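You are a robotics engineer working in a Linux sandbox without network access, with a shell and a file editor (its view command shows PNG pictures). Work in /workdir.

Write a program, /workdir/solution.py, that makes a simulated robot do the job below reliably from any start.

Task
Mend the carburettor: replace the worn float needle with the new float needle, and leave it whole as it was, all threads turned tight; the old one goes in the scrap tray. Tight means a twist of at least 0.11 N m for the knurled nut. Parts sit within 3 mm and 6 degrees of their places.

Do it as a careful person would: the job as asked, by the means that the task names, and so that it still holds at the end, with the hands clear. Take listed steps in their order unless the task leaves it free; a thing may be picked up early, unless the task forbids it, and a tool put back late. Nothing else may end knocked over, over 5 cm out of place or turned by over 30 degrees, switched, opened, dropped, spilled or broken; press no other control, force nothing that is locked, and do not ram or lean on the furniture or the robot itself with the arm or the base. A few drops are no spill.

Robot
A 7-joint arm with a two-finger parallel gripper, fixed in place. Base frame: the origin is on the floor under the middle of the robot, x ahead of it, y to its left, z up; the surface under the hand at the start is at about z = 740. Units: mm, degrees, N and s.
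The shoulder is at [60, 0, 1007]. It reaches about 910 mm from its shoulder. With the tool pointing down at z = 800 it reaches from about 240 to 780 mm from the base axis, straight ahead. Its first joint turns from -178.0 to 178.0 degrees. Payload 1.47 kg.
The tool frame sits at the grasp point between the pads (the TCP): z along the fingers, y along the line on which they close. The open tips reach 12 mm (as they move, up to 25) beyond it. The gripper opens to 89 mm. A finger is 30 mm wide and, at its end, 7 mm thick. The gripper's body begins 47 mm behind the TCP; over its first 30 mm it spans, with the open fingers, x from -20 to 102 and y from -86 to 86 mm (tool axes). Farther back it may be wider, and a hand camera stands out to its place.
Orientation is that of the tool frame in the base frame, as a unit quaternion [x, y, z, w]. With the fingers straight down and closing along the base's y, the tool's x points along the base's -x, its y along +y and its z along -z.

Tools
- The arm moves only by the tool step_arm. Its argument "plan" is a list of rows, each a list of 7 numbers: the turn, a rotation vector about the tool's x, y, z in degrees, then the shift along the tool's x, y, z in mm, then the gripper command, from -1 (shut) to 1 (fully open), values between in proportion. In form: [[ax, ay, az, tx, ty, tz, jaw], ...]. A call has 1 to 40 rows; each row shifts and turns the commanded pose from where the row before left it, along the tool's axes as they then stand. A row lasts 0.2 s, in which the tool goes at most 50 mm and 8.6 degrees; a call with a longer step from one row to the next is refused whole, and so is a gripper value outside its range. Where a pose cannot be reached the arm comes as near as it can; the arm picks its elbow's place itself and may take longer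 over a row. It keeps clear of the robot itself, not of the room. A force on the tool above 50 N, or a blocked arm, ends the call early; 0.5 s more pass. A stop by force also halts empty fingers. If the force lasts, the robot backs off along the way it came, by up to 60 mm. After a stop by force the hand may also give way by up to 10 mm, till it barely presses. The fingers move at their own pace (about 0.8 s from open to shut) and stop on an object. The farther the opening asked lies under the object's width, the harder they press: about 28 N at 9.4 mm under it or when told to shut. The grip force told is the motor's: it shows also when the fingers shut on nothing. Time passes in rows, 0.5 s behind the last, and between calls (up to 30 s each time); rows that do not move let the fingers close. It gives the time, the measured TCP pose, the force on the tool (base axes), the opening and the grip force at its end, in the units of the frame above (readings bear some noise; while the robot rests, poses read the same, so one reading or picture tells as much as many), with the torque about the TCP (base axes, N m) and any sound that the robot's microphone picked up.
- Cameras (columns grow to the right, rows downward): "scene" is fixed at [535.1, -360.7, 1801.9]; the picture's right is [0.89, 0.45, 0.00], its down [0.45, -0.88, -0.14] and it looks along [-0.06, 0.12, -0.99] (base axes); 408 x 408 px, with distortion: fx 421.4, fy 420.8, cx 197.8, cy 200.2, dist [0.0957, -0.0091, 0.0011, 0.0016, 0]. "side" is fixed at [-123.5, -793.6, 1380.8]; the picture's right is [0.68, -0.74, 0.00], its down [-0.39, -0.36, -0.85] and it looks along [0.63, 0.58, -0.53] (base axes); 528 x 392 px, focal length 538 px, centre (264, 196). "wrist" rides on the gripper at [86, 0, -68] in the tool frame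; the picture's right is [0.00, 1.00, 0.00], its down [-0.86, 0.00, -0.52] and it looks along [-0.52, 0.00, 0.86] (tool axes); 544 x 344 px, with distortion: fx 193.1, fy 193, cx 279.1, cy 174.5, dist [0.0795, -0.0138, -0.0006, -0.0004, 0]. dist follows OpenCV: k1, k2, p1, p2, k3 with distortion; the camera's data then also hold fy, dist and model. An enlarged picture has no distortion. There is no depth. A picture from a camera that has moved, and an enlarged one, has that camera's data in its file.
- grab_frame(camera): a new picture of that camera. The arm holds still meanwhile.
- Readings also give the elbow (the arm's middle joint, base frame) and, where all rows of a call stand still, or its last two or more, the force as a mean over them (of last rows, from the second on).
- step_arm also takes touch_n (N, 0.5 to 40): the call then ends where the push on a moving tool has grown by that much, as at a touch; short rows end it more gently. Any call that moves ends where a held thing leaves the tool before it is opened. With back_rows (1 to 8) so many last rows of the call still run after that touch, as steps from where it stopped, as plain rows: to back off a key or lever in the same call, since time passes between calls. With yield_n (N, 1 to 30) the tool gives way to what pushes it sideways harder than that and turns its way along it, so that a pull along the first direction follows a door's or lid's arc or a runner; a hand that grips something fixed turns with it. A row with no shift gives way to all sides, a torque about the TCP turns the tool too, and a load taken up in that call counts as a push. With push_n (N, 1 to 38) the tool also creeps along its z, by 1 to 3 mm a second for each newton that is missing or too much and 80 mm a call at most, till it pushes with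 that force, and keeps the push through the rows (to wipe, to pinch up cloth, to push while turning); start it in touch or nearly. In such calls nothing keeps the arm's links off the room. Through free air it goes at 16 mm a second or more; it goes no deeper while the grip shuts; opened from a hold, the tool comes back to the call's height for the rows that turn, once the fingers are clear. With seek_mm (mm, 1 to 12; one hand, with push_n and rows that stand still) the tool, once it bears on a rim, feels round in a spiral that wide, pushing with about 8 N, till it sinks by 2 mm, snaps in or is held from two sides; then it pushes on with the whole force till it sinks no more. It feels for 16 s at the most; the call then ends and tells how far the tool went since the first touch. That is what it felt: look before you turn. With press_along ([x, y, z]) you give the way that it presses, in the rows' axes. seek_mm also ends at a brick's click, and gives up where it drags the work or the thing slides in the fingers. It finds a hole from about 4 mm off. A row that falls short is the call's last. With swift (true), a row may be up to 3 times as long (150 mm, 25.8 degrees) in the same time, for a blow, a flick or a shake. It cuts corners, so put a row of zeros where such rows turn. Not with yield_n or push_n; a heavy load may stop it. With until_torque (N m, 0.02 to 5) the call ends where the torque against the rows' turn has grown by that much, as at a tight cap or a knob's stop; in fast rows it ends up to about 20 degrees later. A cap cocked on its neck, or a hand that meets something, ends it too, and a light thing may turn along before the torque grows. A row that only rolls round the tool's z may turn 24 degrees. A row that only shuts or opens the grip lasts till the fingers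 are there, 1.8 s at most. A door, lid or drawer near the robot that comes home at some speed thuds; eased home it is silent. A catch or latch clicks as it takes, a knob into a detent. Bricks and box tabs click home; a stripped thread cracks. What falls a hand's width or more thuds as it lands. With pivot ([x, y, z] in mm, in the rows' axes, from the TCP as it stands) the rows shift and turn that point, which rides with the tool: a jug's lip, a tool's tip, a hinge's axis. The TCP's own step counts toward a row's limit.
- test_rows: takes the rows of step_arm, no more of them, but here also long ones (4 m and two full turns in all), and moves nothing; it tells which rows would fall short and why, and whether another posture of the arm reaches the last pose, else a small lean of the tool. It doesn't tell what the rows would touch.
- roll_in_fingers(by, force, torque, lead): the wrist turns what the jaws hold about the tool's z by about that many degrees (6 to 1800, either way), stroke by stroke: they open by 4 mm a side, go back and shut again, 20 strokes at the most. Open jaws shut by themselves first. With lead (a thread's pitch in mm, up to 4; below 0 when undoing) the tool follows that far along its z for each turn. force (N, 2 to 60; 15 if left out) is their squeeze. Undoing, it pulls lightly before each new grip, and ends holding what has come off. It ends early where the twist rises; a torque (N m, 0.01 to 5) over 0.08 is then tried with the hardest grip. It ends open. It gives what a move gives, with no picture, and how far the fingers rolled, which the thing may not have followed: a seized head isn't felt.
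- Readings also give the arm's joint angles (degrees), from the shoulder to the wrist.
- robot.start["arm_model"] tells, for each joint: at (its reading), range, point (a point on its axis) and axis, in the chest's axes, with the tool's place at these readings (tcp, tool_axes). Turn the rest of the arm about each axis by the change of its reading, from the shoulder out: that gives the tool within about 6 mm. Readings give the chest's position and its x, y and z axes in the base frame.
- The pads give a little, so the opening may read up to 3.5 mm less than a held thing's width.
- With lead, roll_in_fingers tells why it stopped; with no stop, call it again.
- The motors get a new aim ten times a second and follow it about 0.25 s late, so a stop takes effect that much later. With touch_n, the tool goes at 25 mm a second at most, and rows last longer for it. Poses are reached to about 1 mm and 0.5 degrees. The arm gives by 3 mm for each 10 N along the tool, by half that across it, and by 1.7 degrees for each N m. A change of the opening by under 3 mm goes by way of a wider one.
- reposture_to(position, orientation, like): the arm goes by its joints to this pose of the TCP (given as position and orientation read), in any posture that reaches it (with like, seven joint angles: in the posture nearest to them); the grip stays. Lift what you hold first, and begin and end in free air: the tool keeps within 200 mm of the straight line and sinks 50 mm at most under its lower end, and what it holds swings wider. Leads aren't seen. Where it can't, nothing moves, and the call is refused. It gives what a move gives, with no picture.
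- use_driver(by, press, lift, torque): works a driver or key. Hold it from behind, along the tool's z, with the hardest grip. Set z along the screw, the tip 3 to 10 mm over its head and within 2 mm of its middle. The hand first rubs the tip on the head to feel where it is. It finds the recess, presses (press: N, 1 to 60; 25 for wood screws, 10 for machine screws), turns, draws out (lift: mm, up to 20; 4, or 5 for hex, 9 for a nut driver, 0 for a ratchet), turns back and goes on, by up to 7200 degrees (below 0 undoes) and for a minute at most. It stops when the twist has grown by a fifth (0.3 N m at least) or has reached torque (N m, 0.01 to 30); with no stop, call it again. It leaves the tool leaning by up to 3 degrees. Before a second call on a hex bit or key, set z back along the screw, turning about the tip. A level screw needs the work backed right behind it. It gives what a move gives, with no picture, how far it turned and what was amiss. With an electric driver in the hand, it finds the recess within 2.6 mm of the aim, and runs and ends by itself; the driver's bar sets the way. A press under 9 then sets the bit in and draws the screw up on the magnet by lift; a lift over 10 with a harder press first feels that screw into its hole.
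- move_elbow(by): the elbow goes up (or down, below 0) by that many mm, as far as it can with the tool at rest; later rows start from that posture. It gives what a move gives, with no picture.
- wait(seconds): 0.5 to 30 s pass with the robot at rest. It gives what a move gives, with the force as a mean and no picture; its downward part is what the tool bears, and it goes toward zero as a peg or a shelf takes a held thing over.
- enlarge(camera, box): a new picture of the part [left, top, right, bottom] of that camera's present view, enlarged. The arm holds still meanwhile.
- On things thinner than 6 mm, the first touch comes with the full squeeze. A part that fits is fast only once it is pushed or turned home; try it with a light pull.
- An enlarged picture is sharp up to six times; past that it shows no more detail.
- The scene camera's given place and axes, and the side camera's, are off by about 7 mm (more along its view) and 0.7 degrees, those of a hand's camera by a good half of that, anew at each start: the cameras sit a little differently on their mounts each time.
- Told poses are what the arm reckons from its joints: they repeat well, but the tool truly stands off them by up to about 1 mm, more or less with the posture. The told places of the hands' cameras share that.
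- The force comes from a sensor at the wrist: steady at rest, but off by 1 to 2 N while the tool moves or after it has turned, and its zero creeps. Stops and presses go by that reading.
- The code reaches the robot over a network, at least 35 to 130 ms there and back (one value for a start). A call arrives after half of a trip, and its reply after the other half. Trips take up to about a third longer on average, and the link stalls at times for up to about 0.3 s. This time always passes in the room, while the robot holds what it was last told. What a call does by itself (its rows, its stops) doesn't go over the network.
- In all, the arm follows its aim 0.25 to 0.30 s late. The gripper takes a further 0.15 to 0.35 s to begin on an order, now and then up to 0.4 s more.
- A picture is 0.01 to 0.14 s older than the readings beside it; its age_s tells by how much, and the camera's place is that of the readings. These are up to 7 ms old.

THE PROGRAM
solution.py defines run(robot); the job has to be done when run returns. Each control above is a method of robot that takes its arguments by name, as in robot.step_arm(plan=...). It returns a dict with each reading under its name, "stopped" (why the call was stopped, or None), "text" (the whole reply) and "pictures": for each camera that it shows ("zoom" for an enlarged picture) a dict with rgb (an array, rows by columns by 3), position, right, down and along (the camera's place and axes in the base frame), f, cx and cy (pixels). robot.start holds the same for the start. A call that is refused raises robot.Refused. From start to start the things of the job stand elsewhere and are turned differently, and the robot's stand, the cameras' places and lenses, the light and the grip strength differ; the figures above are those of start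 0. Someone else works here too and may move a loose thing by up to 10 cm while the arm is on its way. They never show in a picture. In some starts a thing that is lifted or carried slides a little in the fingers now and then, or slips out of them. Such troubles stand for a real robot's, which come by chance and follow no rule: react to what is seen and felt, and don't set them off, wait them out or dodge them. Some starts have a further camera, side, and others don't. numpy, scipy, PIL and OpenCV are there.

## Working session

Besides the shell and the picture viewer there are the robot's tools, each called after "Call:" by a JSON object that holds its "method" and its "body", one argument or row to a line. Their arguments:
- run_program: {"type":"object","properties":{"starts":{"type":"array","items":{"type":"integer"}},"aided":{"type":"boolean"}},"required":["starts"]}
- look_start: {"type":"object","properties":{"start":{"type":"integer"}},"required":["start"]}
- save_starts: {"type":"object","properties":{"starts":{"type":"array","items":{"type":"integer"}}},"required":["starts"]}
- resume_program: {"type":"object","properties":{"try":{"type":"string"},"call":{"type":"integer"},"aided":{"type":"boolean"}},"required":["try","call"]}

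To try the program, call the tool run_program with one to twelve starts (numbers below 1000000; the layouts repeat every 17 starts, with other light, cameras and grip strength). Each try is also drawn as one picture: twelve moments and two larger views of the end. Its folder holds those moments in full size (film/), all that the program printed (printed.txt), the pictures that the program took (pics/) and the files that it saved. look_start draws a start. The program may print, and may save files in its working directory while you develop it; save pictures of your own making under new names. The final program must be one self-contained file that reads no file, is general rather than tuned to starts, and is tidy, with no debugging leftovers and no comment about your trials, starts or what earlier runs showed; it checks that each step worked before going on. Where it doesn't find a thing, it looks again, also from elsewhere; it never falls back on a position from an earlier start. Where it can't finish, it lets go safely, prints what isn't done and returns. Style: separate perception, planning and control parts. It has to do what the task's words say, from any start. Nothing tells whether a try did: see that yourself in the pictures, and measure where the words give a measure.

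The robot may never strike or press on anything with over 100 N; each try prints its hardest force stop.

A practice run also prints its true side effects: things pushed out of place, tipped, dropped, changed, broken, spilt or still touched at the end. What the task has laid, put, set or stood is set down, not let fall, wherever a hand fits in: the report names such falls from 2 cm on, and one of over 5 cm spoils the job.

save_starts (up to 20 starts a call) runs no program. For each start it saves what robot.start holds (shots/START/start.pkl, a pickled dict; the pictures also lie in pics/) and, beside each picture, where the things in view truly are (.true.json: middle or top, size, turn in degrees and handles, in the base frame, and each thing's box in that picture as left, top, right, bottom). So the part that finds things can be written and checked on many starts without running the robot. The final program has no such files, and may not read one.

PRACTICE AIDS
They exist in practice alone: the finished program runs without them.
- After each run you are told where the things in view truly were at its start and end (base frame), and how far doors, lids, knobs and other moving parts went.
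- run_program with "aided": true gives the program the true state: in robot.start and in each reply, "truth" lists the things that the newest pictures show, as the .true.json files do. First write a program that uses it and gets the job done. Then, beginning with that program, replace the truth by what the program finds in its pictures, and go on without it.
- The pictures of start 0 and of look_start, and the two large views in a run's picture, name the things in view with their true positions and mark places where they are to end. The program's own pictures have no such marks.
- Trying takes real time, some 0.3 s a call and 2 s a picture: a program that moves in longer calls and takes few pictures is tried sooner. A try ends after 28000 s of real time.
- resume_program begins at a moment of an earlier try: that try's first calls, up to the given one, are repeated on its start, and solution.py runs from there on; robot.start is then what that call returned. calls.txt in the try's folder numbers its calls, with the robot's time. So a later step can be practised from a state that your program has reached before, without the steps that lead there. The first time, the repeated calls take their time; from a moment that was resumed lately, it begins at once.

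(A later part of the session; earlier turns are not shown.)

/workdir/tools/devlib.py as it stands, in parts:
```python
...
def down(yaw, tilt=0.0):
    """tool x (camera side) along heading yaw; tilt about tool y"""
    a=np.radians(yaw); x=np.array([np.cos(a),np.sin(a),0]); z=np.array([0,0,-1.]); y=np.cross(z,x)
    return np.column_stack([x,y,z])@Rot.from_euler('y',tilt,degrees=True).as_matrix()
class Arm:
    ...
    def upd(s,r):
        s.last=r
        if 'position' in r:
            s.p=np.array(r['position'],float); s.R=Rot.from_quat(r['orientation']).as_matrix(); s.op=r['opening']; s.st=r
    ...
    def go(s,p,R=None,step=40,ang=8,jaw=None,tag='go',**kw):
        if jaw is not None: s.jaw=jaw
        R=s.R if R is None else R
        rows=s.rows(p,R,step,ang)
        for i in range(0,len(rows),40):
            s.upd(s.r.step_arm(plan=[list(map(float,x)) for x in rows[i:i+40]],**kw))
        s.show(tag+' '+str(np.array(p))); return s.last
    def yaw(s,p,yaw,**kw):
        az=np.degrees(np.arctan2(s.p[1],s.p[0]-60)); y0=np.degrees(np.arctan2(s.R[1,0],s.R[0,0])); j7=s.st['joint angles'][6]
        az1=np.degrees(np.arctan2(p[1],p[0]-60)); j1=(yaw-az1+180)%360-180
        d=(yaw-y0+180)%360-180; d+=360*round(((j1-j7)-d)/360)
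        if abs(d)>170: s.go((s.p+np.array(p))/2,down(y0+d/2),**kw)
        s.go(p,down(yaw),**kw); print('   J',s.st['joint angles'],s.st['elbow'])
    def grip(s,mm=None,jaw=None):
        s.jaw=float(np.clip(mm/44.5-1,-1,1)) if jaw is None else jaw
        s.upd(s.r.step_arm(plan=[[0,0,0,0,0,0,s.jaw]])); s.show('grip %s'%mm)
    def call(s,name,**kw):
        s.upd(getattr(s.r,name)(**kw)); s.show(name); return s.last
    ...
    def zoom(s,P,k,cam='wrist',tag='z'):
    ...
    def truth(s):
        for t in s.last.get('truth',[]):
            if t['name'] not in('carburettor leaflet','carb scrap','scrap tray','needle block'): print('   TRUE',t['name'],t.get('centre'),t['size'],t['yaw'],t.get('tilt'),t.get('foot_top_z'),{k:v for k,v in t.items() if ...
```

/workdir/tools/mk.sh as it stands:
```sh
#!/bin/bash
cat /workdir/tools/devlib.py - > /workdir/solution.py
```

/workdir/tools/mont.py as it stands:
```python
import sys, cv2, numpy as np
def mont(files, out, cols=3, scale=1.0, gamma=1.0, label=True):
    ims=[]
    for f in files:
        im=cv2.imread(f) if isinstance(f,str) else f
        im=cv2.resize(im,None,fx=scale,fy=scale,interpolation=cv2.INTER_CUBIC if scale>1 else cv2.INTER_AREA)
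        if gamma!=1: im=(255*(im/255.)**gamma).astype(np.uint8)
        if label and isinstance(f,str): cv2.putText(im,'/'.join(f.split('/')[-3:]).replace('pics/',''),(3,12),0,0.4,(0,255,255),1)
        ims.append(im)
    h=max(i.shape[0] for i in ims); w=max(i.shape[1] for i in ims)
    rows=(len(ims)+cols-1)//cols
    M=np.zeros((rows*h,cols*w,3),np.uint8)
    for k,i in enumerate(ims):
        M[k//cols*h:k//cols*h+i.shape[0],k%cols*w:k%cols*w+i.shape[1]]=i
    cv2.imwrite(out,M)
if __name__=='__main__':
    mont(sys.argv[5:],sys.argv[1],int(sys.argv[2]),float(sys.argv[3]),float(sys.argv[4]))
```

Call:
{"method": "resume_program", "body": {
  "try": "005_start0",
  "call": 45,
  "aided": true
}}

```text
start 0: the program ran to its end; ended at 211 s after 8 calls; force stops 0; side effects: none; picture: runs/007_start0/film.png
truly, at the start (base frame, mm): new float needle middle [550.0, 105.0, 750.0], turned -127.0 degrees; float chamber middle [455.0, -135.0, 829.0], turned -90.0 degrees; knurled nut middle [455.0, -135.0, 854.0], turned -90.0 degrees; carb scrap top [550.0, -158.0, 744.0], turned -91.0 degrees; scrap tray middle [550.0, -158.0, 752.0], turned -91.0 degrees; needle block middle [505.0, 35.0, 750.0], turned -90.0 degrees; carburettor leaflet middle [585.0, -465.0, 873.0], turned -93.0 degrees
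truly, at the end (base frame, mm): twin float middle [455.0, -136.0, 824.0], turned -90.0 degrees; float chamber middle [341.0, -149.0, 757.0], turned -90.0 degrees; knurled nut middle [340.0, -60.0, 747.0], turned 88.0 degrees; worn float needle middle [455.0, -151.0, 822.0], turned -90.0 degrees; carb scrap top [550.0, -158.0, 744.0], turned -91.0 degrees; scrap tray middle [550.0, -158.0, 752.0], turned -91.0 degrees; needle block middle [505.0, 35.0, 750.0], turned -90.0 degrees; carburettor leaflet middle [585.0, -465.0, 873.0], turned -93.0 degrees
   TRUE new float needle [550.0, 105.0, 750.0] [7.0, 7.0, 20.0] -127.0 0 [740.0, 760.0] {}
   TRUE float chamber [340.0, -150.0, 775.0] [70.0, 58.0, 35.0] -90.0 0 [757.0, 793.0] {}
   TRUE knurled nut [340.0, -60.0, 747.0] [22.0, 22.0, 14.0] 88.0 0 [740.0, 754.0] {}
go [ 340 -150  760] t 204.4 p [ 341.1 -149.1  772.4] yaw -179.89 z [  0.11   0.34 -57.3 ] F [-0.4, -0.2, 0.2] T [-0.05, 0.01, -0.01] op 69.9 20.5 STOP
     ["stopped in row 11: the force on the tool changed by as much as was asked; the commanded pose now lies on the row's line, as far along as the tool got"]
   TRUE float chamber [342.0, -149.0, 758.0] [70.0, 58.0, 35.0] -90.0 0 [740.0, 776.0] {}
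   TRUE knurled nut [340.0, -60.0, 747.0] [22.0, 22.0, 14.0] 88.0 0 [740.0, 754.0] {}
go [ 340 -150  765] t 206.0 p [ 340.6 -149.4  772.4] yaw -179.89 z [ -0.     0.34 -57.3 ] F [-0.1, -0.3, 0.2] T [-0.04, 0.07, -0.01] op 69.9 21.3 STOP
     ["stopped in row 4: the force on the tool changed by as much as was asked; the commanded pose now lies on the row's line, as far along as the tool got"]
   TRUE float chamber [341.0, -149.0, 758.0] [70.0, 58.0, 35.0] -90.0 0 [740.0, 776.0] {}
   TRUE knurled nut [340.0, -60.0, 747.0] [22.0, 22.0, 14.0] 88.0 0 [740.0, 754.0] {}
grip 89 t 207.3 p [ 340.6 -149.4  772.4] yaw -179.89 z [  0.11   0.34 -57.3 ] F [0.4, 0.0, -0.2] T [0.01, 0.06, -0.01] op 88.8 0.1 
go [ 340 -150  900] t 208.8 p [ 339.8 -148.9  900. ] yaw 179.77 z [ -0.    -0.34 -57.3 ] F [0.3, 0.2, -0.3] T [-0.02, 0.05, 0.0] op 88.8 0.1 
go [ 455 -135  900] t 210.6 p [ 383.9 -142.8  900.5] yaw -146.76 z [  0.07  -0.22 -57.3 ] F [-0.1, -0.3, 0.0] T [0.07, -0.02, 0.02] op 60.0 0.0 
     ['out of reach, approached as far as the arm can: row 5 (row 5: joint 2, 7 at its end (1 is at the shoulder); short by 5.0 mm and 4.0 degrees)']
```

```bash
cd /workdir; R=$(ls -d runs/* | tail -1); grep -v -e 'mean force' -e 'TRUE knur' -e 'TRUE new' $R/printed.txt | head -32 | cut -c1-170; python3 tools/mont.py v/a.png 4 0.9 0.8 $R/d*.png
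```

```text
   TRUE float chamber [340.0, -150.0, 775.0] [70.0, 58.0, 35.0] -90.0 0 [757.0, 793.0] {}
go [ 340 -150  760] t 204.4 p [ 341.1 -149.1  772.4] yaw -179.89 z [  0.11   0.34 -57.3 ] F [-0.4, -0.2, 0.2] T [-0.05, 0.01, -0.01] op 69.9 20.5 STOP
     ["stopped in row 11: the force on the tool changed by as much as was asked; the commanded pose now lies on the row's line, as far along as the tool got"]
   TRUE float chamber [342.0, -149.0, 758.0] [70.0, 58.0, 35.0] -90.0 0 [740.0, 776.0] {}
go [ 340 -150  765] t 206.0 p [ 340.6 -149.4  772.4] yaw -179.89 z [ -0.     0.34 -57.3 ] F [-0.1, -0.3, 0.2] T [-0.04, 0.07, -0.01] op 69.9 21.3 STOP
     ["stopped in row 4: the force on the tool changed by as much as was asked; the commanded pose now lies on the row's line, as far along as the tool got"]
   TRUE float chamber [341.0, -149.0, 758.0] [70.0, 58.0, 35.0] -90.0 0 [740.0, 776.0] {}
grip 89 t 207.3 p [ 340.6 -149.4  772.4] yaw -179.89 z [  0.11   0.34 -57.3 ] F [0.4, 0.0, -0.2] T [0.01, 0.06, -0.01] op 88.8 0.1 
go [ 340 -150  900] t 208.8 p [ 339.8 -148.9  900. ] yaw 179.77 z [ -0.    -0.34 -57.3 ] F [0.3, 0.2, -0.3] T [-0.02, 0.05, 0.0] op 88.8 0.1 
go [ 455 -135  900] t 210.6 p [ 383.9 -142.8  900.5] yaw -146.76 z [  0.07  -0.22 -57.3 ] F [-0.1, -0.3, 0.0] T [0.07, -0.02, 0.02] op 60.0 0.0 
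     ['out of reach, approached as far as the arm can: row 5 (row 5: joint 2, 7 at its end (1 is at the shoulder); short by 5.0 mm and 4.0 degrees)']
```

View /workdir/v/a.png

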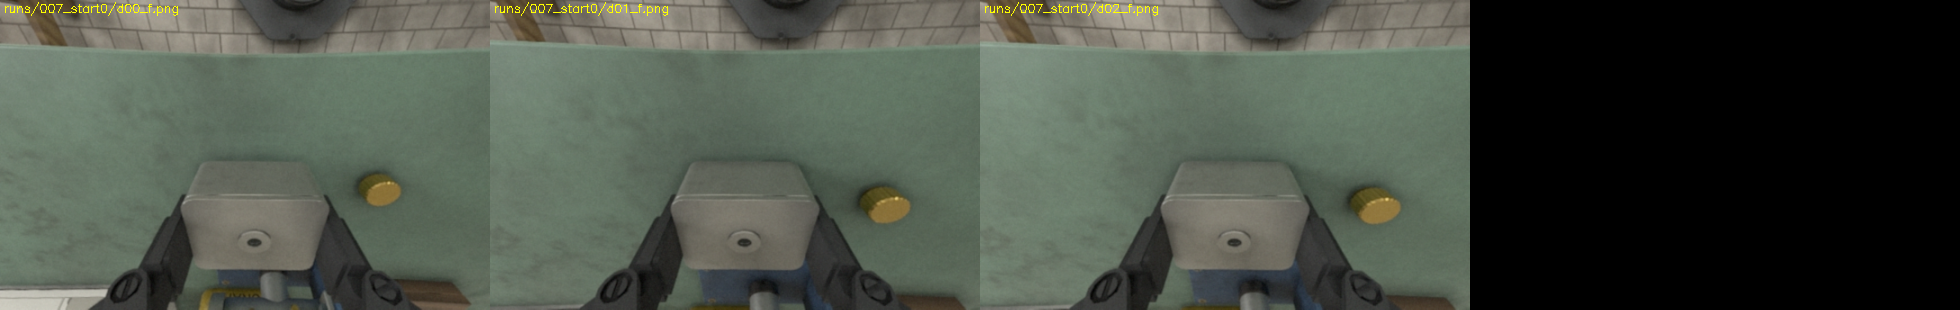

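```bash
cd /workdir; cat runs/007_start0/calls.txt | tail -3 | tr '\n' ';'
python3 - <<'EOF'
s=open('tools/devlib.py').read()
s=s.replace("j1=(yaw-az1+180)%360-180","j1=(az1-yaw+180)%360-180").replace("d+=360*round(((j1-j7)-d)/360)","d+=360*round(((j7-j1)-d)/360)")
s=s.replace("    def grip(s,","""    def repost(s,p,R):
        az=np.degrees(np.arctan2(p[1],p[0]-60)); yaw=np.degrees(np.arctan2(R[1,0],R[0,0]))
        s.call('reposture_to',position=list(map(float,p)),orientation=list(Rot.from_matrix(R).as_quat()),like=[az,10,0,110,0,60,(az-yaw+180)%360-180]); print('   J',s.st['joint angles'],s.st['elbow'])
    def grip(s,""")
open('tools/devlib.py','w').write(s)
EOF
tools/mk.sh <<'EOF'
def run(robot):
    a=Arm(robot,jaw=1); print(a.st['joint angles'])
    C=np.array([455,-135,822.])
    a.go([400,-135,980],down(170))
    a.repost([430,-100,980],down(0))
    a.jaw=60/44.5-1
    a.yaw([455,-135,900],-90)
    a.go([455,-130,880],down(-90)); a.zoom(C,3); a.zoom([455,-155,822],6)
    a.go([455,-130,846],down(-90),step=10)
    a.zoom(C,3); a.zoom(C,6,'side')
    a.grip(40)
    a.zoom(C,3); a.truth()
    a.go([455,-130,862],down(-90),step=2)
    a.zoom(C,3); a.zoom(C,6,'side'); a.truth()
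    a.go([455,-130,900],down(-90),step=5)
    a.zoom(a.p-[0,0,22],3); a.zoom(C+[0,0,30],5,'side'); a.truth()
    a.go([340,40,900],down(-90))
    a.go([340,40,790],down(-90)); a.truth()
    a.go([340,40,760],down(-90),step=2,touch_n=3)
    a.zoom(a.p-[0,0,22],3); a.truth()
    a.grip(60)
    a.zoom(a.p-[0,0,22],3); a.zoom(a.p-[0,0,22],6,'side'); a.truth()
    a.go([340,40,900],down(-90)); a.zoom([340,40,750],6,'side')
    a.go([455,-151,900],down(-90))
    a.go([455,-151,865],down(-90)); a.zoom([455,-151,822],5); a.zoom(C,6,'side'); a.zoom(C,6,'scene')
    a.go([455,-151,875],down(0)); a.zoom([455,-151,822],5)
    a.go([390,-151,875],down(0)); a.zoom([455,-151,822],3)
    a.truth()
EOF
```

```text
51 207.3 s step_arm;52 208.8 s step_arm;53 210.6 s step_arm;
```

Call:
{"method": "resume_program", "body": {
  "try": "007_start0",
  "call": 52,
  "aided": true
}}

```text
start 0: the program ran to its end; ended at 246 s after 38 calls; force stops 0; side effects: none; picture: runs/008_start0/film.png
truly, at the start (base frame, mm): new float needle middle [550.0, 105.0, 750.0], turned -127.0 degrees; float chamber middle [455.0, -135.0, 829.0], turned -90.0 degrees; knurled nut middle [455.0, -135.0, 854.0], turned -90.0 degrees; carb scrap top [550.0, -158.0, 744.0], turned -91.0 degrees; scrap tray middle [550.0, -158.0, 752.0], turned -91.0 degrees; needle block middle [505.0, 35.0, 750.0], turned -90.0 degrees; carburettor leaflet middle [585.0, -465.0, 873.0], turned -93.0 degrees
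truly, at the end (base frame, mm): twin float middle [341.0, 34.0, 752.0], turned -90.0 degrees; float chamber middle [341.0, -149.0, 757.0], turned -90.0 degrees; knurled nut middle [340.0, -60.0, 747.0], turned 88.0 degrees; worn float needle middle [455.0, -151.0, 822.0], turned -90.0 degrees; carb scrap top [550.0, -158.0, 744.0], turned -91.0 degrees; scrap tray middle [550.0, -158.0, 752.0], turned -91.0 degrees; needle block middle [505.0, 35.0, 750.0], turned -90.0 degrees; carburettor leaflet middle [585.0, -465.0, 873.0], turned -93.0 degrees
[51.0, 45.0, 24.0] -89.0 0 [756.0, 781.0] {}
   TRUE float chamber [341.0, -149.0, 757.0] [70.0, 58.0, 35.0] -90.0 0 [740.0, 775.0] {}
   TRUE knurled nut [340.0, -60.0, 747.0] [22.0, 22.0, 14.0] 88.0 0 [740.0, 754.0] {}
   TRUE worn float needle [455.0, -151.0, 822.0] [7.0, 7.0, 20.0] -90.0 0 [812.0, 832.0] {}
go [340  40 760] t 233.8 p [340.7  40.1 774.1] yaw -90.00 z [  0.32   0.   -57.3 ] F [-0.1, -0.3, 0.4] T [0.06, 0.01, 0.0] op 45.3 12.4 STOP
     ["stopped in row 10: the force on the tool changed by as much as was asked; the commanded pose now lies on the row's line, as far along as the tool got"]
   TRUE twin float [341.0, 34.0, 752.0] [51.0, 45.0, 24.0] -90.0 0 [740.0, 764.0] {}
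   TRUE float chamber [341.0, -149.0, 757.0] [70.0, 58.0, 35.0] -90.0 0 [740.0, 775.0] {}
   TRUE knurled nut [340.0, -60.0, 747.0] [22.0, 22.0, 14.0] 88.0 0 [740.0, 754.0] {}
   TRUE worn float needle [455.0, -151.0, 822.0] [7.0, 7.0, 20.0] -90.0 0 [812.0, 832.0] {}
grip 60 t 235.3 p [340.7  40.1 774.1] yaw -90.00 z [  0.32   0.   -57.3 ] F [0.1, 0.0, 0.0] T [0.01, 0.01, 0.0] op 60.5 0.0 
   TRUE twin float [341.0, 34.0, 752.0] [51.0, 45.0, 24.0] -90.0 0 [740.0, 764.0] {}
   TRUE float chamber [341.0, -149.0, 757.0] [70.0, 58.0, 35.0] -90.0 0 [740.0, 775.0] {}
   TRUE knurled nut [340.0, -60.0, 747.0] [22.0, 22.0, 14.0] 88.0 0 [740.0, 754.0] {}
   TRUE worn float needle [455.0, -151.0, 822.0] [7.0, 7.0, 20.0] -90.0 0 [812.0, 832.0] {}
go [340  40 900] t 236.9 p [341.   39.4 900.1] yaw -89.84 z [  0.08   0.24 -57.3 ] F [-0.3, -0.1, 0.3] T [0.01, -0.05, -0.01] op 60.5 0.1 
go [ 455 -151  900] t 239.7 p [ 454.6 -150.5  900.4] yaw -89.84 z [ -0.49  -0.32 -57.3 ] F [0.1, -0.1, 0.0] T [0.02, 0.02, 0.0] op 60.5 0.0 
go [ 455 -151  865] t 241.3 p [ 455.4 -150.9  865.2] yaw -90.40 z [ -0.    -0.16 -57.3 ] F [0.1, -0.2, -0.1] T [0.03, 0.01, 0.0] op 60.5 0.0 
go [ 455 -151  875] t 244.7 p [ 455.  -151.9  874.3] yaw 0.11 z [ -0.11   0.23 -57.3 ] F [0.1, -0.2, -0.1] T [0.0, 0.02, -0.03] op 60.5 0.1 
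go [ 390 -151  875] t 245.8 p [ 390.  -149.6  873.8] yaw 0.11 z [  0.69   0.   -57.3 ] F [0.0, -0.2, 0.0] T [0.01, 0.0, -0.03] op 60.5 0.0 
   TRUE twin float [341.0, 34.0, 752.0] [51.0, 45.0, 24.0] -90.0 0 [740.0, 764.0] {}
   TRUE float chamber [341.0, -149.0, 757.0] [70.0, 58.0, 35.0] -90.0 0 [740.0, 775.0] {}
   TRUE knurled nut [340.0, -60.0, 747.0] [22.0, 22.0, 14.0] 88.0 0 [740.0, 754.0] {}
   TRUE worn float needle [455.0, -151.0, 822.0] [7.0, 7.0, 20.0] -90.0 0 [812.0, 832.0] {}
```

```bash
cd /workdir; R=$(ls -d runs/* | tail -1); grep -v -e 'mean force' -e 'TRUE knur' -e 'TRUE new' -e 'TRUE float ch' $R/printed.txt | head -26 | cut -c1-170; python3 tools/mont.py v/a.png 4 0.9 0.8 $R/d*.png
```

```text
[40.0, -54.3, -60.8, 149.1, -48.2, 72.8, -167.8]
go [ 400 -135  980] t 210.2 p [ 400.5 -135.1  980.3] yaw 170.24 z [ -0.21   0.25 -57.3 ] F [-0.1, -0.2, 0.0] T [0.02, -0.01, -0.01] op 88.8 0.1 
reposture_to t 213.8 p [430.1 -99.9 979.9] yaw 0.11 z [  0.    -0.11 -57.3 ] F [0.2, -0.2, 0.4] T [-0.06, 0.02, -0.09] op 88.8 0.0 
   J [-14.1, -17.1, -0.9, 132.3, -0.4, 64.7, -14.9] [24.9, 7.9, 1302.1]
go [ 455 -135  900] t 216.8 p [ 454.7 -135.3  900.1] yaw -90.16 z [  0.08   0.24 -57.3 ] F [-0.3, -0.1, 0.5] T [-0.04, -0.01, -0.07] op 60.0 0.0 
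   J [-23.2, -4.9, 4.2, 134.2, 0.7, 50.8, 70.7] [86.0, -6.9, 1302.9]
go [ 455 -130  880] t 218.4 p [ 456.3 -130.3  879.8] yaw -90.16 z [ -0.24  -0.08 -57.3 ] F [0.3, -0.3, 0.3] T [-0.03, 0.05, -0.06] op 60.0 0.1 
go [ 455 -130  846] t 220.3 p [ 454.4 -129.9  845.7] yaw -89.68 z [  0.08   0.24 -57.3 ] F [0.3, -0.2, 0.4] T [-0.04, 0.04, -0.06] op 60.0 0.1 
grip 40 t 222.9 p [ 454.4 -129.8  845.9] yaw -89.68 z [  0.08   0.24 -57.3 ] F [0.3, -0.3, 0.5] T [-0.03, 0.03, -0.06] op 45.3 11.9 
   TRUE twin float [455.0, -136.0, 824.0] [51.0, 45.0, 24.0] -89.0 0 [812.0, 836.0] {}
   TRUE worn float needle [455.0, -151.0, 822.0] [7.0, 7.0, 20.0] -90.0 0 [812.0, 832.0] {}
go [ 455 -130  862] t 225.4 p [ 455.  -129.2  861.3] yaw -90.16 z [  0.32  -0.16 -57.3 ] F [0.1, -0.2, 0.0] T [-0.04, 0.02, -0.07] op 45.3 11.7 
   TRUE twin float [455.0, -135.0, 839.0] [51.0, 45.0, 24.0] -90.0 1 [827.0, 852.0] {}
   TRUE worn float needle [455.0, -151.0, 822.0] [7.0, 7.0, 20.0] -90.0 0 [812.0, 832.0] {}
go [ 455 -130  900] t 227.8 p [ 454.5 -130.2  899.6] yaw -90.16 z [ -0.24  -0.08 -57.3 ] F [0.1, -0.1, 0.1] T [-0.05, 0.02, -0.06] op 45.3 12.2 
   TRUE twin float [455.0, -136.0, 878.0] [51.0, 45.0, 24.0] -90.0 1 [865.0, 890.0] {}
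   TRUE worn float needle [455.0, -151.0, 822.0] [7.0, 7.0, 20.0] -90.0 0 [812.0, 832.0] {}
go [340  40 900] t 229.8 p [339.4  39.7 899.8] yaw -90.16 z [ -0.24  -0.08 -57.3 ] F [0.4, 0.1, -0.3] T [-0.06, 0.06, -0.06] op 45.3 12.2 
go [340  40 790] t 231.1 p [340.4  39.6 790.5] yaw -89.51 z [  0.32   0.   -57.3 ] F [0.1, -0.3, 0.1] T [-0.03, 0.03, -0.06] op 45.3 12.3 
   TRUE twin float [341.0, 34.0, 769.0] [51.0, 45.0, 24.0] -89.0 0 [756.0, 781.0] {}
   TRUE worn float needle [455.0, -151.0, 822.0] [7.0, 7.0, 20.0] -90.0 0 [812.0, 832.0] {}
go [340  40 760] t 233.8 p [340.7  40.1 774.1] yaw -90.00 z [  0.32   0.   -57.3 ] F [-0.1, -0.3, 0.4] T [0.06, 0.01, 0.0] op 45.3 12.4 STOP
     ["stopped in row 10: the force on the tool changed by as much as was asked; the commanded pose now lies on the row's line, as far along as the tool got"]
   TRUE twin float [341.0, 34.0, 752.0] [51.0, 45.0, 24.0] -90.0 0 [740.0, 764.0] {}
   TRUE worn float needle [455.0, -151.0, 822.0] [7.0, 7.0, 20.0] -90.0 0 [812.0, 832.0] {}
grip 60 t 235.3 p [340.7  40.1 774.1] yaw -90.00 z [  0.32   0.   -57.3 ] F [0.1, 0.0, 0.0] T [0.01, 0.01, 0.0] op 60.5 0.0 
```

View /workdir/v/a.png

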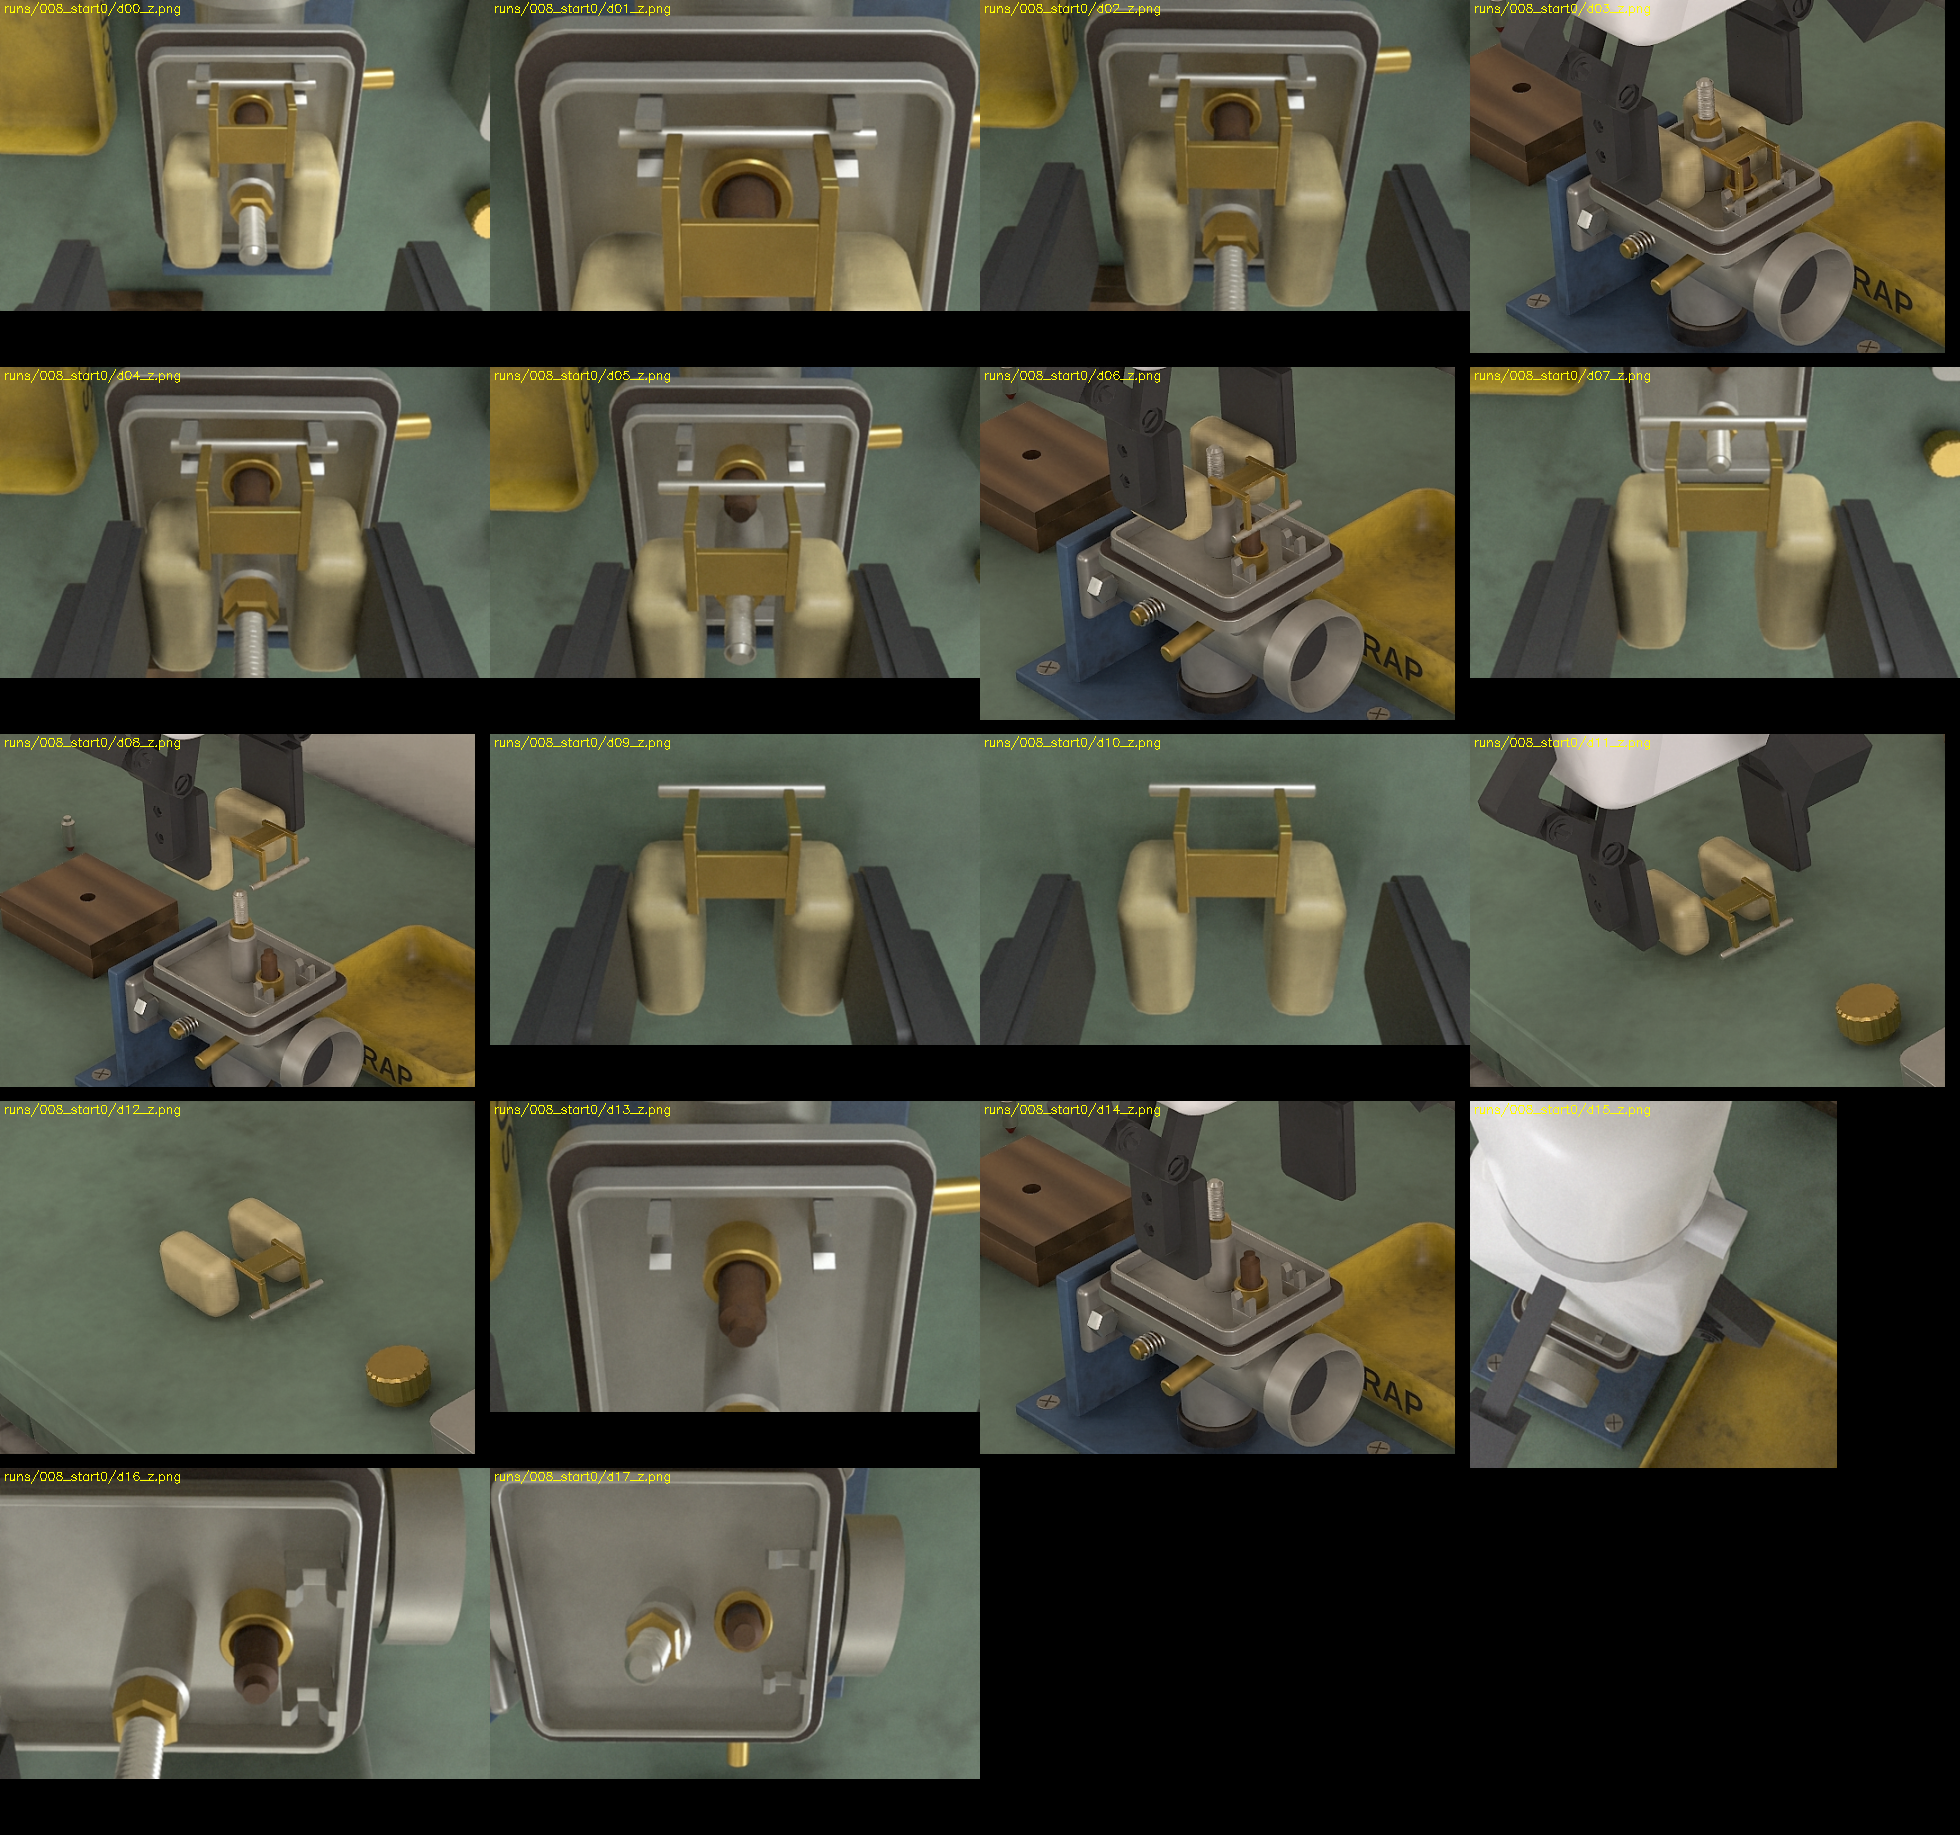

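```bash
cd /workdir; tail -2 runs/008_start0/calls.txt; tools/mk.sh <<'EOF'
def run(robot):
    a=Arm(robot,jaw=0)
    a.go([430,-100,980],down(180))
    a.repost([430,-100,980],down(0))
    cp=np.array([430,-100,980.]); cR=down(0)
    rng=np.random.default_rng(0)
    def st(d,n=1,rv=(0,0,0),rest=0):
        nonlocal cp,cR
        rows=[]
        for i in range(n):
            t=cR.T@np.array(d)/n; rows.append([*(np.array(rv)/n),*t,0.0]); cp=cp+cR@t; cR=cR@Rot.from_rotvec(np.radians(rv)/n).as_matrix()
        p0=a.p.copy()
        a.upd(robot.step_arm(plan=[list(map(float,r)) for r in rows]+[[0,0,0,0,0,0,0.]]*rest))
        print(np.array(d),n,rest,'moved',a.p-p0,'err',a.p-cp,'ang',np.degrees(Rot.from_matrix(a.R@cR.T).as_rotvec()),a.st['wrist_force'],a.st['time_s'])
    st([0,0,0]); st([0,0,0],rest=5)
    for i in range(6): st([0.3,0,0])
    for i in range(6): st([-0.3,0,0])
    for i in range(4): st([0,0.3,0])
    for i in range(4): st([0,-0.3,0])
    for i in range(8): st(np.round(rng.normal(size=3)*15),3)
    st([0,0,0],rest=5)
    for i in range(8): st([0,0,-3],2)
    for i in range(3): st([0,0,0],4,rv=(0,0,30))
    print(a.st['orientation'], a.st['position'])
EOF
```

```text
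89 245.8 s step_arm
90 245.9 s enlarge
```

Call:
{"method": "run_program", "body": {
  "starts": [0]
}}

```text
start 0: the program ran to its end; ended at 49 s after 44 calls; force stops 0; side effects: none; picture: runs/009_start0/film.png
truly, at the start (base frame, mm): new float needle middle [550.0, 105.0, 750.0], turned -127.0 degrees; float chamber middle [455.0, -135.0, 829.0], turned -90.0 degrees; knurled nut middle [455.0, -135.0, 854.0], turned -90.0 degrees; carb scrap top [550.0, -158.0, 744.0], turned -91.0 degrees; scrap tray middle [550.0, -158.0, 752.0], turned -91.0 degrees; needle block middle [505.0, 35.0, 750.0], turned -90.0 degrees; carburettor leaflet middle [585.0, -465.0, 873.0], turned -93.0 degrees
truly, at the end (base frame, mm): new float needle middle [550.0, 105.0, 750.0], turned -127.0 degrees; float chamber middle [455.0, -135.0, 829.0], turned -90.0 degrees; knurled nut middle [455.0, -135.0, 854.0], turned -90.0 degrees; carb scrap top [550.0, -158.0, 744.0], turned -91.0 degrees; scrap tray middle [550.0, -158.0, 752.0], turned -91.0 degrees; needle block middle [505.0, 35.0, 750.0], turned -90.0 degrees; carburettor leaflet middle [585.0, -465.0, 873.0], turned -93.0 degrees
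. ] 1 0 moved [0. 0. 0.] err [-0.4  0.2  0.3] ang [ 0.34  0.   -0.11] [0.2, -0.1, 0.4] 23.3
[ 0.  -0.3  0. ] 1 0 moved [ 0.4 -0.8 -0.2] err [ 0.  -0.3  0.1] ang [ 0.34  0.   -0.11] [0.1, -0.3, 0.3] 24.2
[ 0.  -0.3  0. ] 1 0 moved [-0.1  0.1  0. ] err [-0.1  0.1  0.1] ang [ 0.34  0.   -0.11] [0.2, -0.4, 0.2] 25.0
[ 2. -2. 10.] 3 0 moved [ 2.5 -2.5  9.5] err [ 0.4 -0.4 -0.4] ang [ 0.34  0.   -0.11] [0.2, -0.3, 0.2] 26.2
[ 2. -8.  5.] 3 0 moved [ 1.1 -8.   5.2] err [-0.5 -0.4 -0.2] ang [ 0.34  0.   -0.11] [0.3, -0.3, 0.1] 27.5
[ 20.  14. -11.] 3 0 moved [ 20.7  14.3 -10.6] err [ 0.2 -0.1  0.2] ang [ 0.34  0.   -0.11] [0.3, -0.1, 0.4] 28.7
[-19.  -9.   1.] 3 0 moved [-19.5  -8.9   0.2] err [-0.3  0.  -0.6] ang [ 0.34  0.   -0.11] [0.3, -0.3, 0.3] 30.0
[-35.  -3. -19.] 3 0 moved [-34.6  -2.9 -18.5] err [ 0.1  0.1 -0.1] ang [ 0.34 -0.11 -0.11] [0.2, -0.2, 0.4] 31.2
[-11.  -8.  -5.] 3 0 moved [-11.2  -8.5  -5.4] err [-0.1 -0.4 -0.5] ang [ 0.34  0.   -0.11] [0.3, -0.2, 0.2] 32.5
[ 6. 16. -2.] 3 0 moved [ 6.3 15.8 -1.9] err [ 0.2 -0.6 -0.4] ang [ 0.34  0.   -0.11] [0.1, -0.5, 0.1] 33.7
[ 20. -10.   5.] 3 0 moved [20.6 -9.7  4.9] err [ 0.8 -0.3 -0.5] ang [-0.11  0.   -0.11] [0.2, -0.1, 0.4] 34.9
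[0 0 0] 1 5 moved [-0.2  0.2  0.1] err [ 0.6 -0.1 -0.4] ang [-0.11 -0.11  0.  ] [0.1, -0.2, 0.2] 36.9
[ 0  0 -3] 2 0 moved [ 0.2  0.  -2.9] err [ 0.8 -0.1 -0.3] ang [-0.11 -0.11  0.  ] [0.1, -0.4, 0.5] 37.9
[ 0  0 -3] 2 0 moved [-0.2  0.1 -2.3] err [0.6 0.  0.4] ang [-0.11 -0.11  0.  ] [0.0, 0.0, 0.3] 39.0
[ 0  0 -3] 2 0 moved [-0.2 -0.1 -3.1] err [ 0.4 -0.1  0.3] ang [-0.11 -0.11  0.  ] [0.1, -0.4, 0.5] 40.0
[ 0  0 -3] 2 0 moved [ 0.   0.2 -3.8] err [ 0.4  0.1 -0.5] ang [-0.11 -0.11  0.  ] [0.1, -0.3, 0.4] 41.0
[ 0  0 -3] 2 0 moved [ 0.1 -0.1 -2.9] err [ 0.5  0.  -0.4] ang [-0.11 -0.11  0.  ] [-0.1, -0.3, 0.3] 42.0
[ 0  0 -3] 2 0 moved [ 0.3 -0.1 -3.1] err [ 0.8 -0.1 -0.5] ang [-0.11 -0.11  0.  ] [0.2, 0.0, 0.4] 43.1
[ 0  0 -3] 2 0 moved [-0.2  0.  -3.2] err [ 0.6 -0.1 -0.7] ang [-0.11 -0.11  0.  ] [0.2, -0.2, 0.4] 44.1
[ 0  0 -3] 2 0 moved [ 0.   0.  -2.9] err [ 0.6 -0.1 -0.6] ang [-0.11 -0.11  0.  ] [0.2, -0.2, 0.5] 45.2
[0 0 0] 4 0 moved [-0.1  0.   0.1] err [ 0.5 -0.1 -0.5] ang [-0.14 -0.08 -0.16] [-0.1, -0.2, 0.5] 46.6
[0 0 0] 4 0 moved [-0.1 -0.2 -0.1] err [ 0.4 -0.3 -0.6] ang [-0.1   0.06 -0.26] [-0.2, 0.0, 0.3] 48.0
[0 0 0] 4 0 moved [ 0.  -0.1  0. ] err [ 0.4 -0.4 -0.6] ang [ 0.    0.   -0.16] [-0.1, -0.2, 0.1] 49.4
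[-0.706, 0.708, 0.0, 0.0] [415.4, -110.4, 939.4]
```

```bash
cd /workdir; R=$(ls -d runs/* | tail -1); head -28 $R/printed.txt | cut -c1-170
```

```text
go [ 430 -100  980] t 1.2 p [ 430.1 -100.2  980.2] yaw -180.00 z [ -0.11   0.11 -57.3 ] F [0.4, 0.2, -0.3] T [-0.02, 0.03, 0.0] op 43.9 0.1 
reposture_to t 5.4 p [ 430.  -100.2  980.3] yaw 0.00 z [  0.     0.34 -57.3 ] F [0.2, -0.1, 0.5] T [-0.08, 0.03, -0.09] op 43.9 0.0 
   J [-14.9, -17.0, -0.3, 132.2, 0.2, 64.9, -15.3] [26.0, 8.9, 1303.1]
[0 0 0] 1 0 moved [0.  0.1 0. ] err [ 0.  -0.1  0.3] ang [ 0.34  0.   -0.11] [0.1, -0.1, 0.5] 6.3
[0 0 0] 1 5 moved [0. 0. 0.] err [ 0.  -0.1  0.3] ang [ 0.34  0.   -0.11] [0.1, -0.1, 0.3] 8.1
[0.3 0.  0. ] 1 0 moved [0. 0. 0.] err [-0.3 -0.1  0.3] ang [ 0.34  0.   -0.11] [0.0, -0.1, 0.4] 8.9
[0.3 0.  0. ] 1 0 moved [0. 0. 0.] err [-0.6 -0.1  0.3] ang [ 0.34  0.   -0.11] [0.2, -0.1, 0.4] 9.8
[0.3 0.  0. ] 1 0 moved [ 1.   0.6 -0.1] err [0.1 0.5 0.2] ang [ 0.34  0.   -0.11] [0.2, -0.2, 0.4] 10.6
[0.3 0.  0. ] 1 0 moved [-0.1 -0.1  0. ] err [-0.3  0.4  0.2] ang [ 0.34  0.   -0.11] [0.3, -0.2, 0.4] 11.5
[0.3 0.  0. ] 1 0 moved [ 0.5 -1.   0. ] err [-0.1 -0.6  0.2] ang [ 0.34  0.   -0.11] [0.4, -0.2, 0.6] 12.3
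[0.3 0.  0. ] 1 0 moved [0.  0.1 0. ] err [-0.4 -0.5  0.2] ang [ 0.34  0.   -0.11] [0.5, 0.0, 0.3] 13.1
[-0.3  0.   0. ] 1 0 moved [0. 0. 0.] err [-0.1 -0.5  0.2] ang [ 0.34  0.   -0.11] [0.2, -0.1, 0.6] 14.0
[-0.3  0.   0. ] 1 0 moved [0. 0. 0.] err [ 0.2 -0.5  0.2] ang [ 0.34  0.   -0.11] [0.2, -0.2, 0.6] 15.0
[-0.3  0.   0. ] 1 0 moved [0. 0. 0.] err [ 0.5 -0.5  0.2] ang [ 0.34  0.   -0.11] [0.2, 0.0, 0.4] 15.8
[-0.3  0.   0. ] 1 0 moved [-0.4  1.1  0. ] err [0.4 0.6 0.2] ang [ 0.34  0.   -0.11] [0.2, -0.3, 0.4] 16.6
[-0.3  0.   0. ] 1 0 moved [-1.  -0.8  0.1] err [-0.3 -0.2  0.3] ang [ 0.34  0.   -0.11] [0.3, -0.1, 0.3] 17.5
[-0.3  0.   0. ] 1 0 moved [0.  0.1 0. ] err [ 0.  -0.1  0.3] ang [ 0.34  0.   -0.11] [0.2, -0.1, 0.3] 18.3
[0.  0.3 0. ] 1 0 moved [0. 0. 0.] err [ 0.  -0.4  0.3] ang [ 0.34  0.   -0.11] [0.4, -0.1, 0.5] 19.1
[0.  0.3 0. ] 1 0 moved [0. 0. 0.] err [ 0.  -0.7  0.3] ang [ 0.34  0.   -0.11] [0.3, -0.1, 0.5] 20.0
[0.  0.3 0. ] 1 0 moved [-0.4  1.   0. ] err [-0.4  0.   0.3] ang [ 0.34  0.   -0.11] [0.1, -0.1, 0.2] 20.8
[0.  0.3 0. ] 1 0 moved [ 0.  -0.1  0. ] err [-0.4 -0.4  0.3] ang [ 0.34  0.   -0.11] [0.5, -0.2, 0.4] 21.6
[ 0.  -0.3  0. ] 1 0 moved [0. 0. 0.] err [-0.4 -0.1  0.3] ang [ 0.34  0.   -0.11] [0.5, -0.2, 0.3] 22.5
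[ 0.  -0.3  0. ] 1 0 moved [0. 0. 0.] err [-0.4  0.2  0.3] ang [ 0.34  0.   -0.11] [0.2, -0.1, 0.4] 23.3
[ 0.  -0.3  0. ] 1 0 moved [ 0.4 -0.8 -0.2] err [ 0.  -0.3  0.1] ang [ 0.34  0.   -0.11] [0.1, -0.3, 0.3] 24.2
[ 0.  -0.3  0. ] 1 0 moved [-0.1  0.1  0. ] err [-0.1  0.1  0.1] ang [ 0.34  0.   -0.11] [0.2, -0.4, 0.2] 25.0
[ 2. -2. 10.] 3 0 moved [ 2.5 -2.5  9.5] err [ 0.4 -0.4 -0.4] ang [ 0.34  0.   -0.11] [0.2, -0.3, 0.2] 26.2
[ 2. -8.  5.] 3 0 moved [ 1.1 -8.   5.2] err [-0.5 -0.4 -0.2] ang [ 0.34  0.   -0.11] [0.3, -0.3, 0.1] 27.5
[ 20.  14. -11.] 3 0 moved [ 20.7  14.3 -10.6] err [ 0.2 -0.1  0.2] ang [ 0.34  0.   -0.11] [0.3, -0.1, 0.4] 28.7
```

```bash
cd /workdir; python3 - <<'EOF'
import pickle,glob,numpy as np
from scipy.spatial.transform import Rotation as Rot
np.set_printoptions(precision=2,suppress=True,linewidth=200)
for f in sorted(glob.glob('runs/00[358]*/d*.pkl'))[::2]:
    d=pickle.load(open(f,'rb'))
    if d['rgb'].shape[1]!=544: continue
    A=np.column_stack([d['right'],d['down'],d['along']])
    print(f[5:],d['tR'].T@(d['position']-d['tp']),d['position']-d['tp']-d['tR']@[86.5,0,-67.7],np.degrees(np.arctan2(*(d['tR'].T@A[:,2])[[0,2]])).round(2),d['f'],d['cx'],d['cy'])
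EOF
tools/mk.sh <<'EOF'
def run(robot):
    a=Arm(robot,jaw=20/44.5-1)
    C=np.array([455,-135,822.]); S=np.array([455,-151,822.])
    a.go([455,-159,890],down(-90))
    a.go([455,-159,865],down(-90)); a.zoom(S,5)
    a.go([455,-159,849],down(-90),step=4,touch_n=4); a.zoom(S,5); a.zoom(C,6,'side')
    a.grip(0); a.zoom(S,5); a.truth()
    a.go([455,-159,865],down(-90),step=4); a.zoom(S,5); a.zoom(C,6,'side'); a.truth()
    a.go([455,-159,890],down(-90)); a.zoom(a.p+[0,8,-28],6); a.zoom(S,6)
    a.go([555,-165,890],down(-90))
    a.go([555,-165,790],down(-90))
    a.go([555,-165,770],down(-90),step=2,touch_n=3); a.truth()
    a.grip(20); a.zoom(a.p+[0,8,-28],4); a.truth()
    a.go([555,-165,890],down(-90))
    a.go([550,97,890],down(-90))
    a.go([550,97,810],down(-90)); a.zoom([550,105,750],6)
    a.go([550,97,777],down(-90),step=10); a.zoom([550,105,750],6)
    a.grip(0); a.zoom([550,105,750],6); a.truth()
    a.go([550,97,890],down(-90),step=20); a.zoom(a.p+[0,8,-28],6); a.truth()
    a.go([455,-159,890],down(-90))
    a.go([455,-159,861],down(-90)); a.zoom(S,6); a.zoom(C,6,'side'); a.truth()
    a.go([455,-159,847],down(-90),step=1,touch_n=3); a.zoom(S,6); a.truth()
    a.grip(20); a.zoom(S,6); a.truth()
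    a.go([455,-159,890],down(-90)); a.zoom(S,6); a.truth()
EOF
python3 - <<'EOF'
s=open('/workdir/tools/devlib.py').read()
s=s.replace("""        for t in s.last.get('truth',[]):
            if""","""        for t in s.last.get('truth',[]):
            if s.__dict__.setdefault('tt',{}).get(t['name'])=={k:v for k,v in t.items() if k!='box'}: continue
            s.tt[t['name']]={k:v for k,v in t.items() if k!='box'}
            if""")
open('/workdir/tools/devlib.py','w').write(s)
b=open('/workdir/solution.py').read(); open('/workdir/solution.py','w').write(s+b[b.index('def run('):])
EOF
```

```text
003_start0/d00_f.pkl [ 86.54  -0.8  -67.53] [-0.04 -0.8  -0.17] -31.28 193.1 279.1 174.5
003_start0/d02_f.pkl [ 86.63  -0.6  -67.95] [-0.13 -0.6   0.25] -31.17 193.1 279.1 174.5
003_start0/d04_f.pkl [ 86.43  -0.57 -67.75] [ 0.07 -0.57  0.05] -31.21 193.1 279.1 174.5
003_start0/d08_z.pkl [ 86.4   -0.91 -67.4 ] [ 0.1  -0.91 -0.3 ] -31.28 590.2 267.7 21.7
003_start0/d10_f.pkl [ 86.06  -0.38 -67.71] [-0.02 -0.58  0.01] -31.17 193.1 279.1 174.5
005_start0/d01_z.pkl [ 86.81  -0.82 -67.09] [-0.31 -0.82 -0.62] -31.29 584.2 273.4 175.5
005_start0/d09_z.pkl [ 87.01  -0.1  -67.08] [-0.51 -0.1  -0.61] -31.33 584.5 263.4 128.1
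005_start0/d11_z.pkl [ 86.2   -0.22 -67.48] [-0.22 -0.3  -0.22] -31.09 584.5 272.0 131.1
005_start0/d13_z.pkl [ 86.7   -0.51 -67.98] [ 0.08 -0.54  0.28] -31.12 586.9 269.2 129.4
008_start0/d00_z.pkl [ 87.1   -0.26 -67.88] [ 0.26 -0.6   0.18] -31.17 584.2 266.3 151.7
008_start0/d02_z.pkl [ 87.12  -0.2  -67.87] [ 0.21 -0.61  0.17] -31.15 587.4 272.0 65.4
008_start0/d04_z.pkl [ 87.12  -0.2  -67.87] [ 0.21 -0.61  0.17] -31.15 587.4 272.0 65.4
008_start0/d10_z.pkl [ 87.2   -0.08 -67.7 ] [ 0.08 -0.7   0.  ] -31.19 586.9 269.2 40.3
008_start0/d16_z.pkl [ 86.66   0.8  -67.98] [ 0.16 -0.8   0.27] -31.01 969.8 274.8 92.9
```

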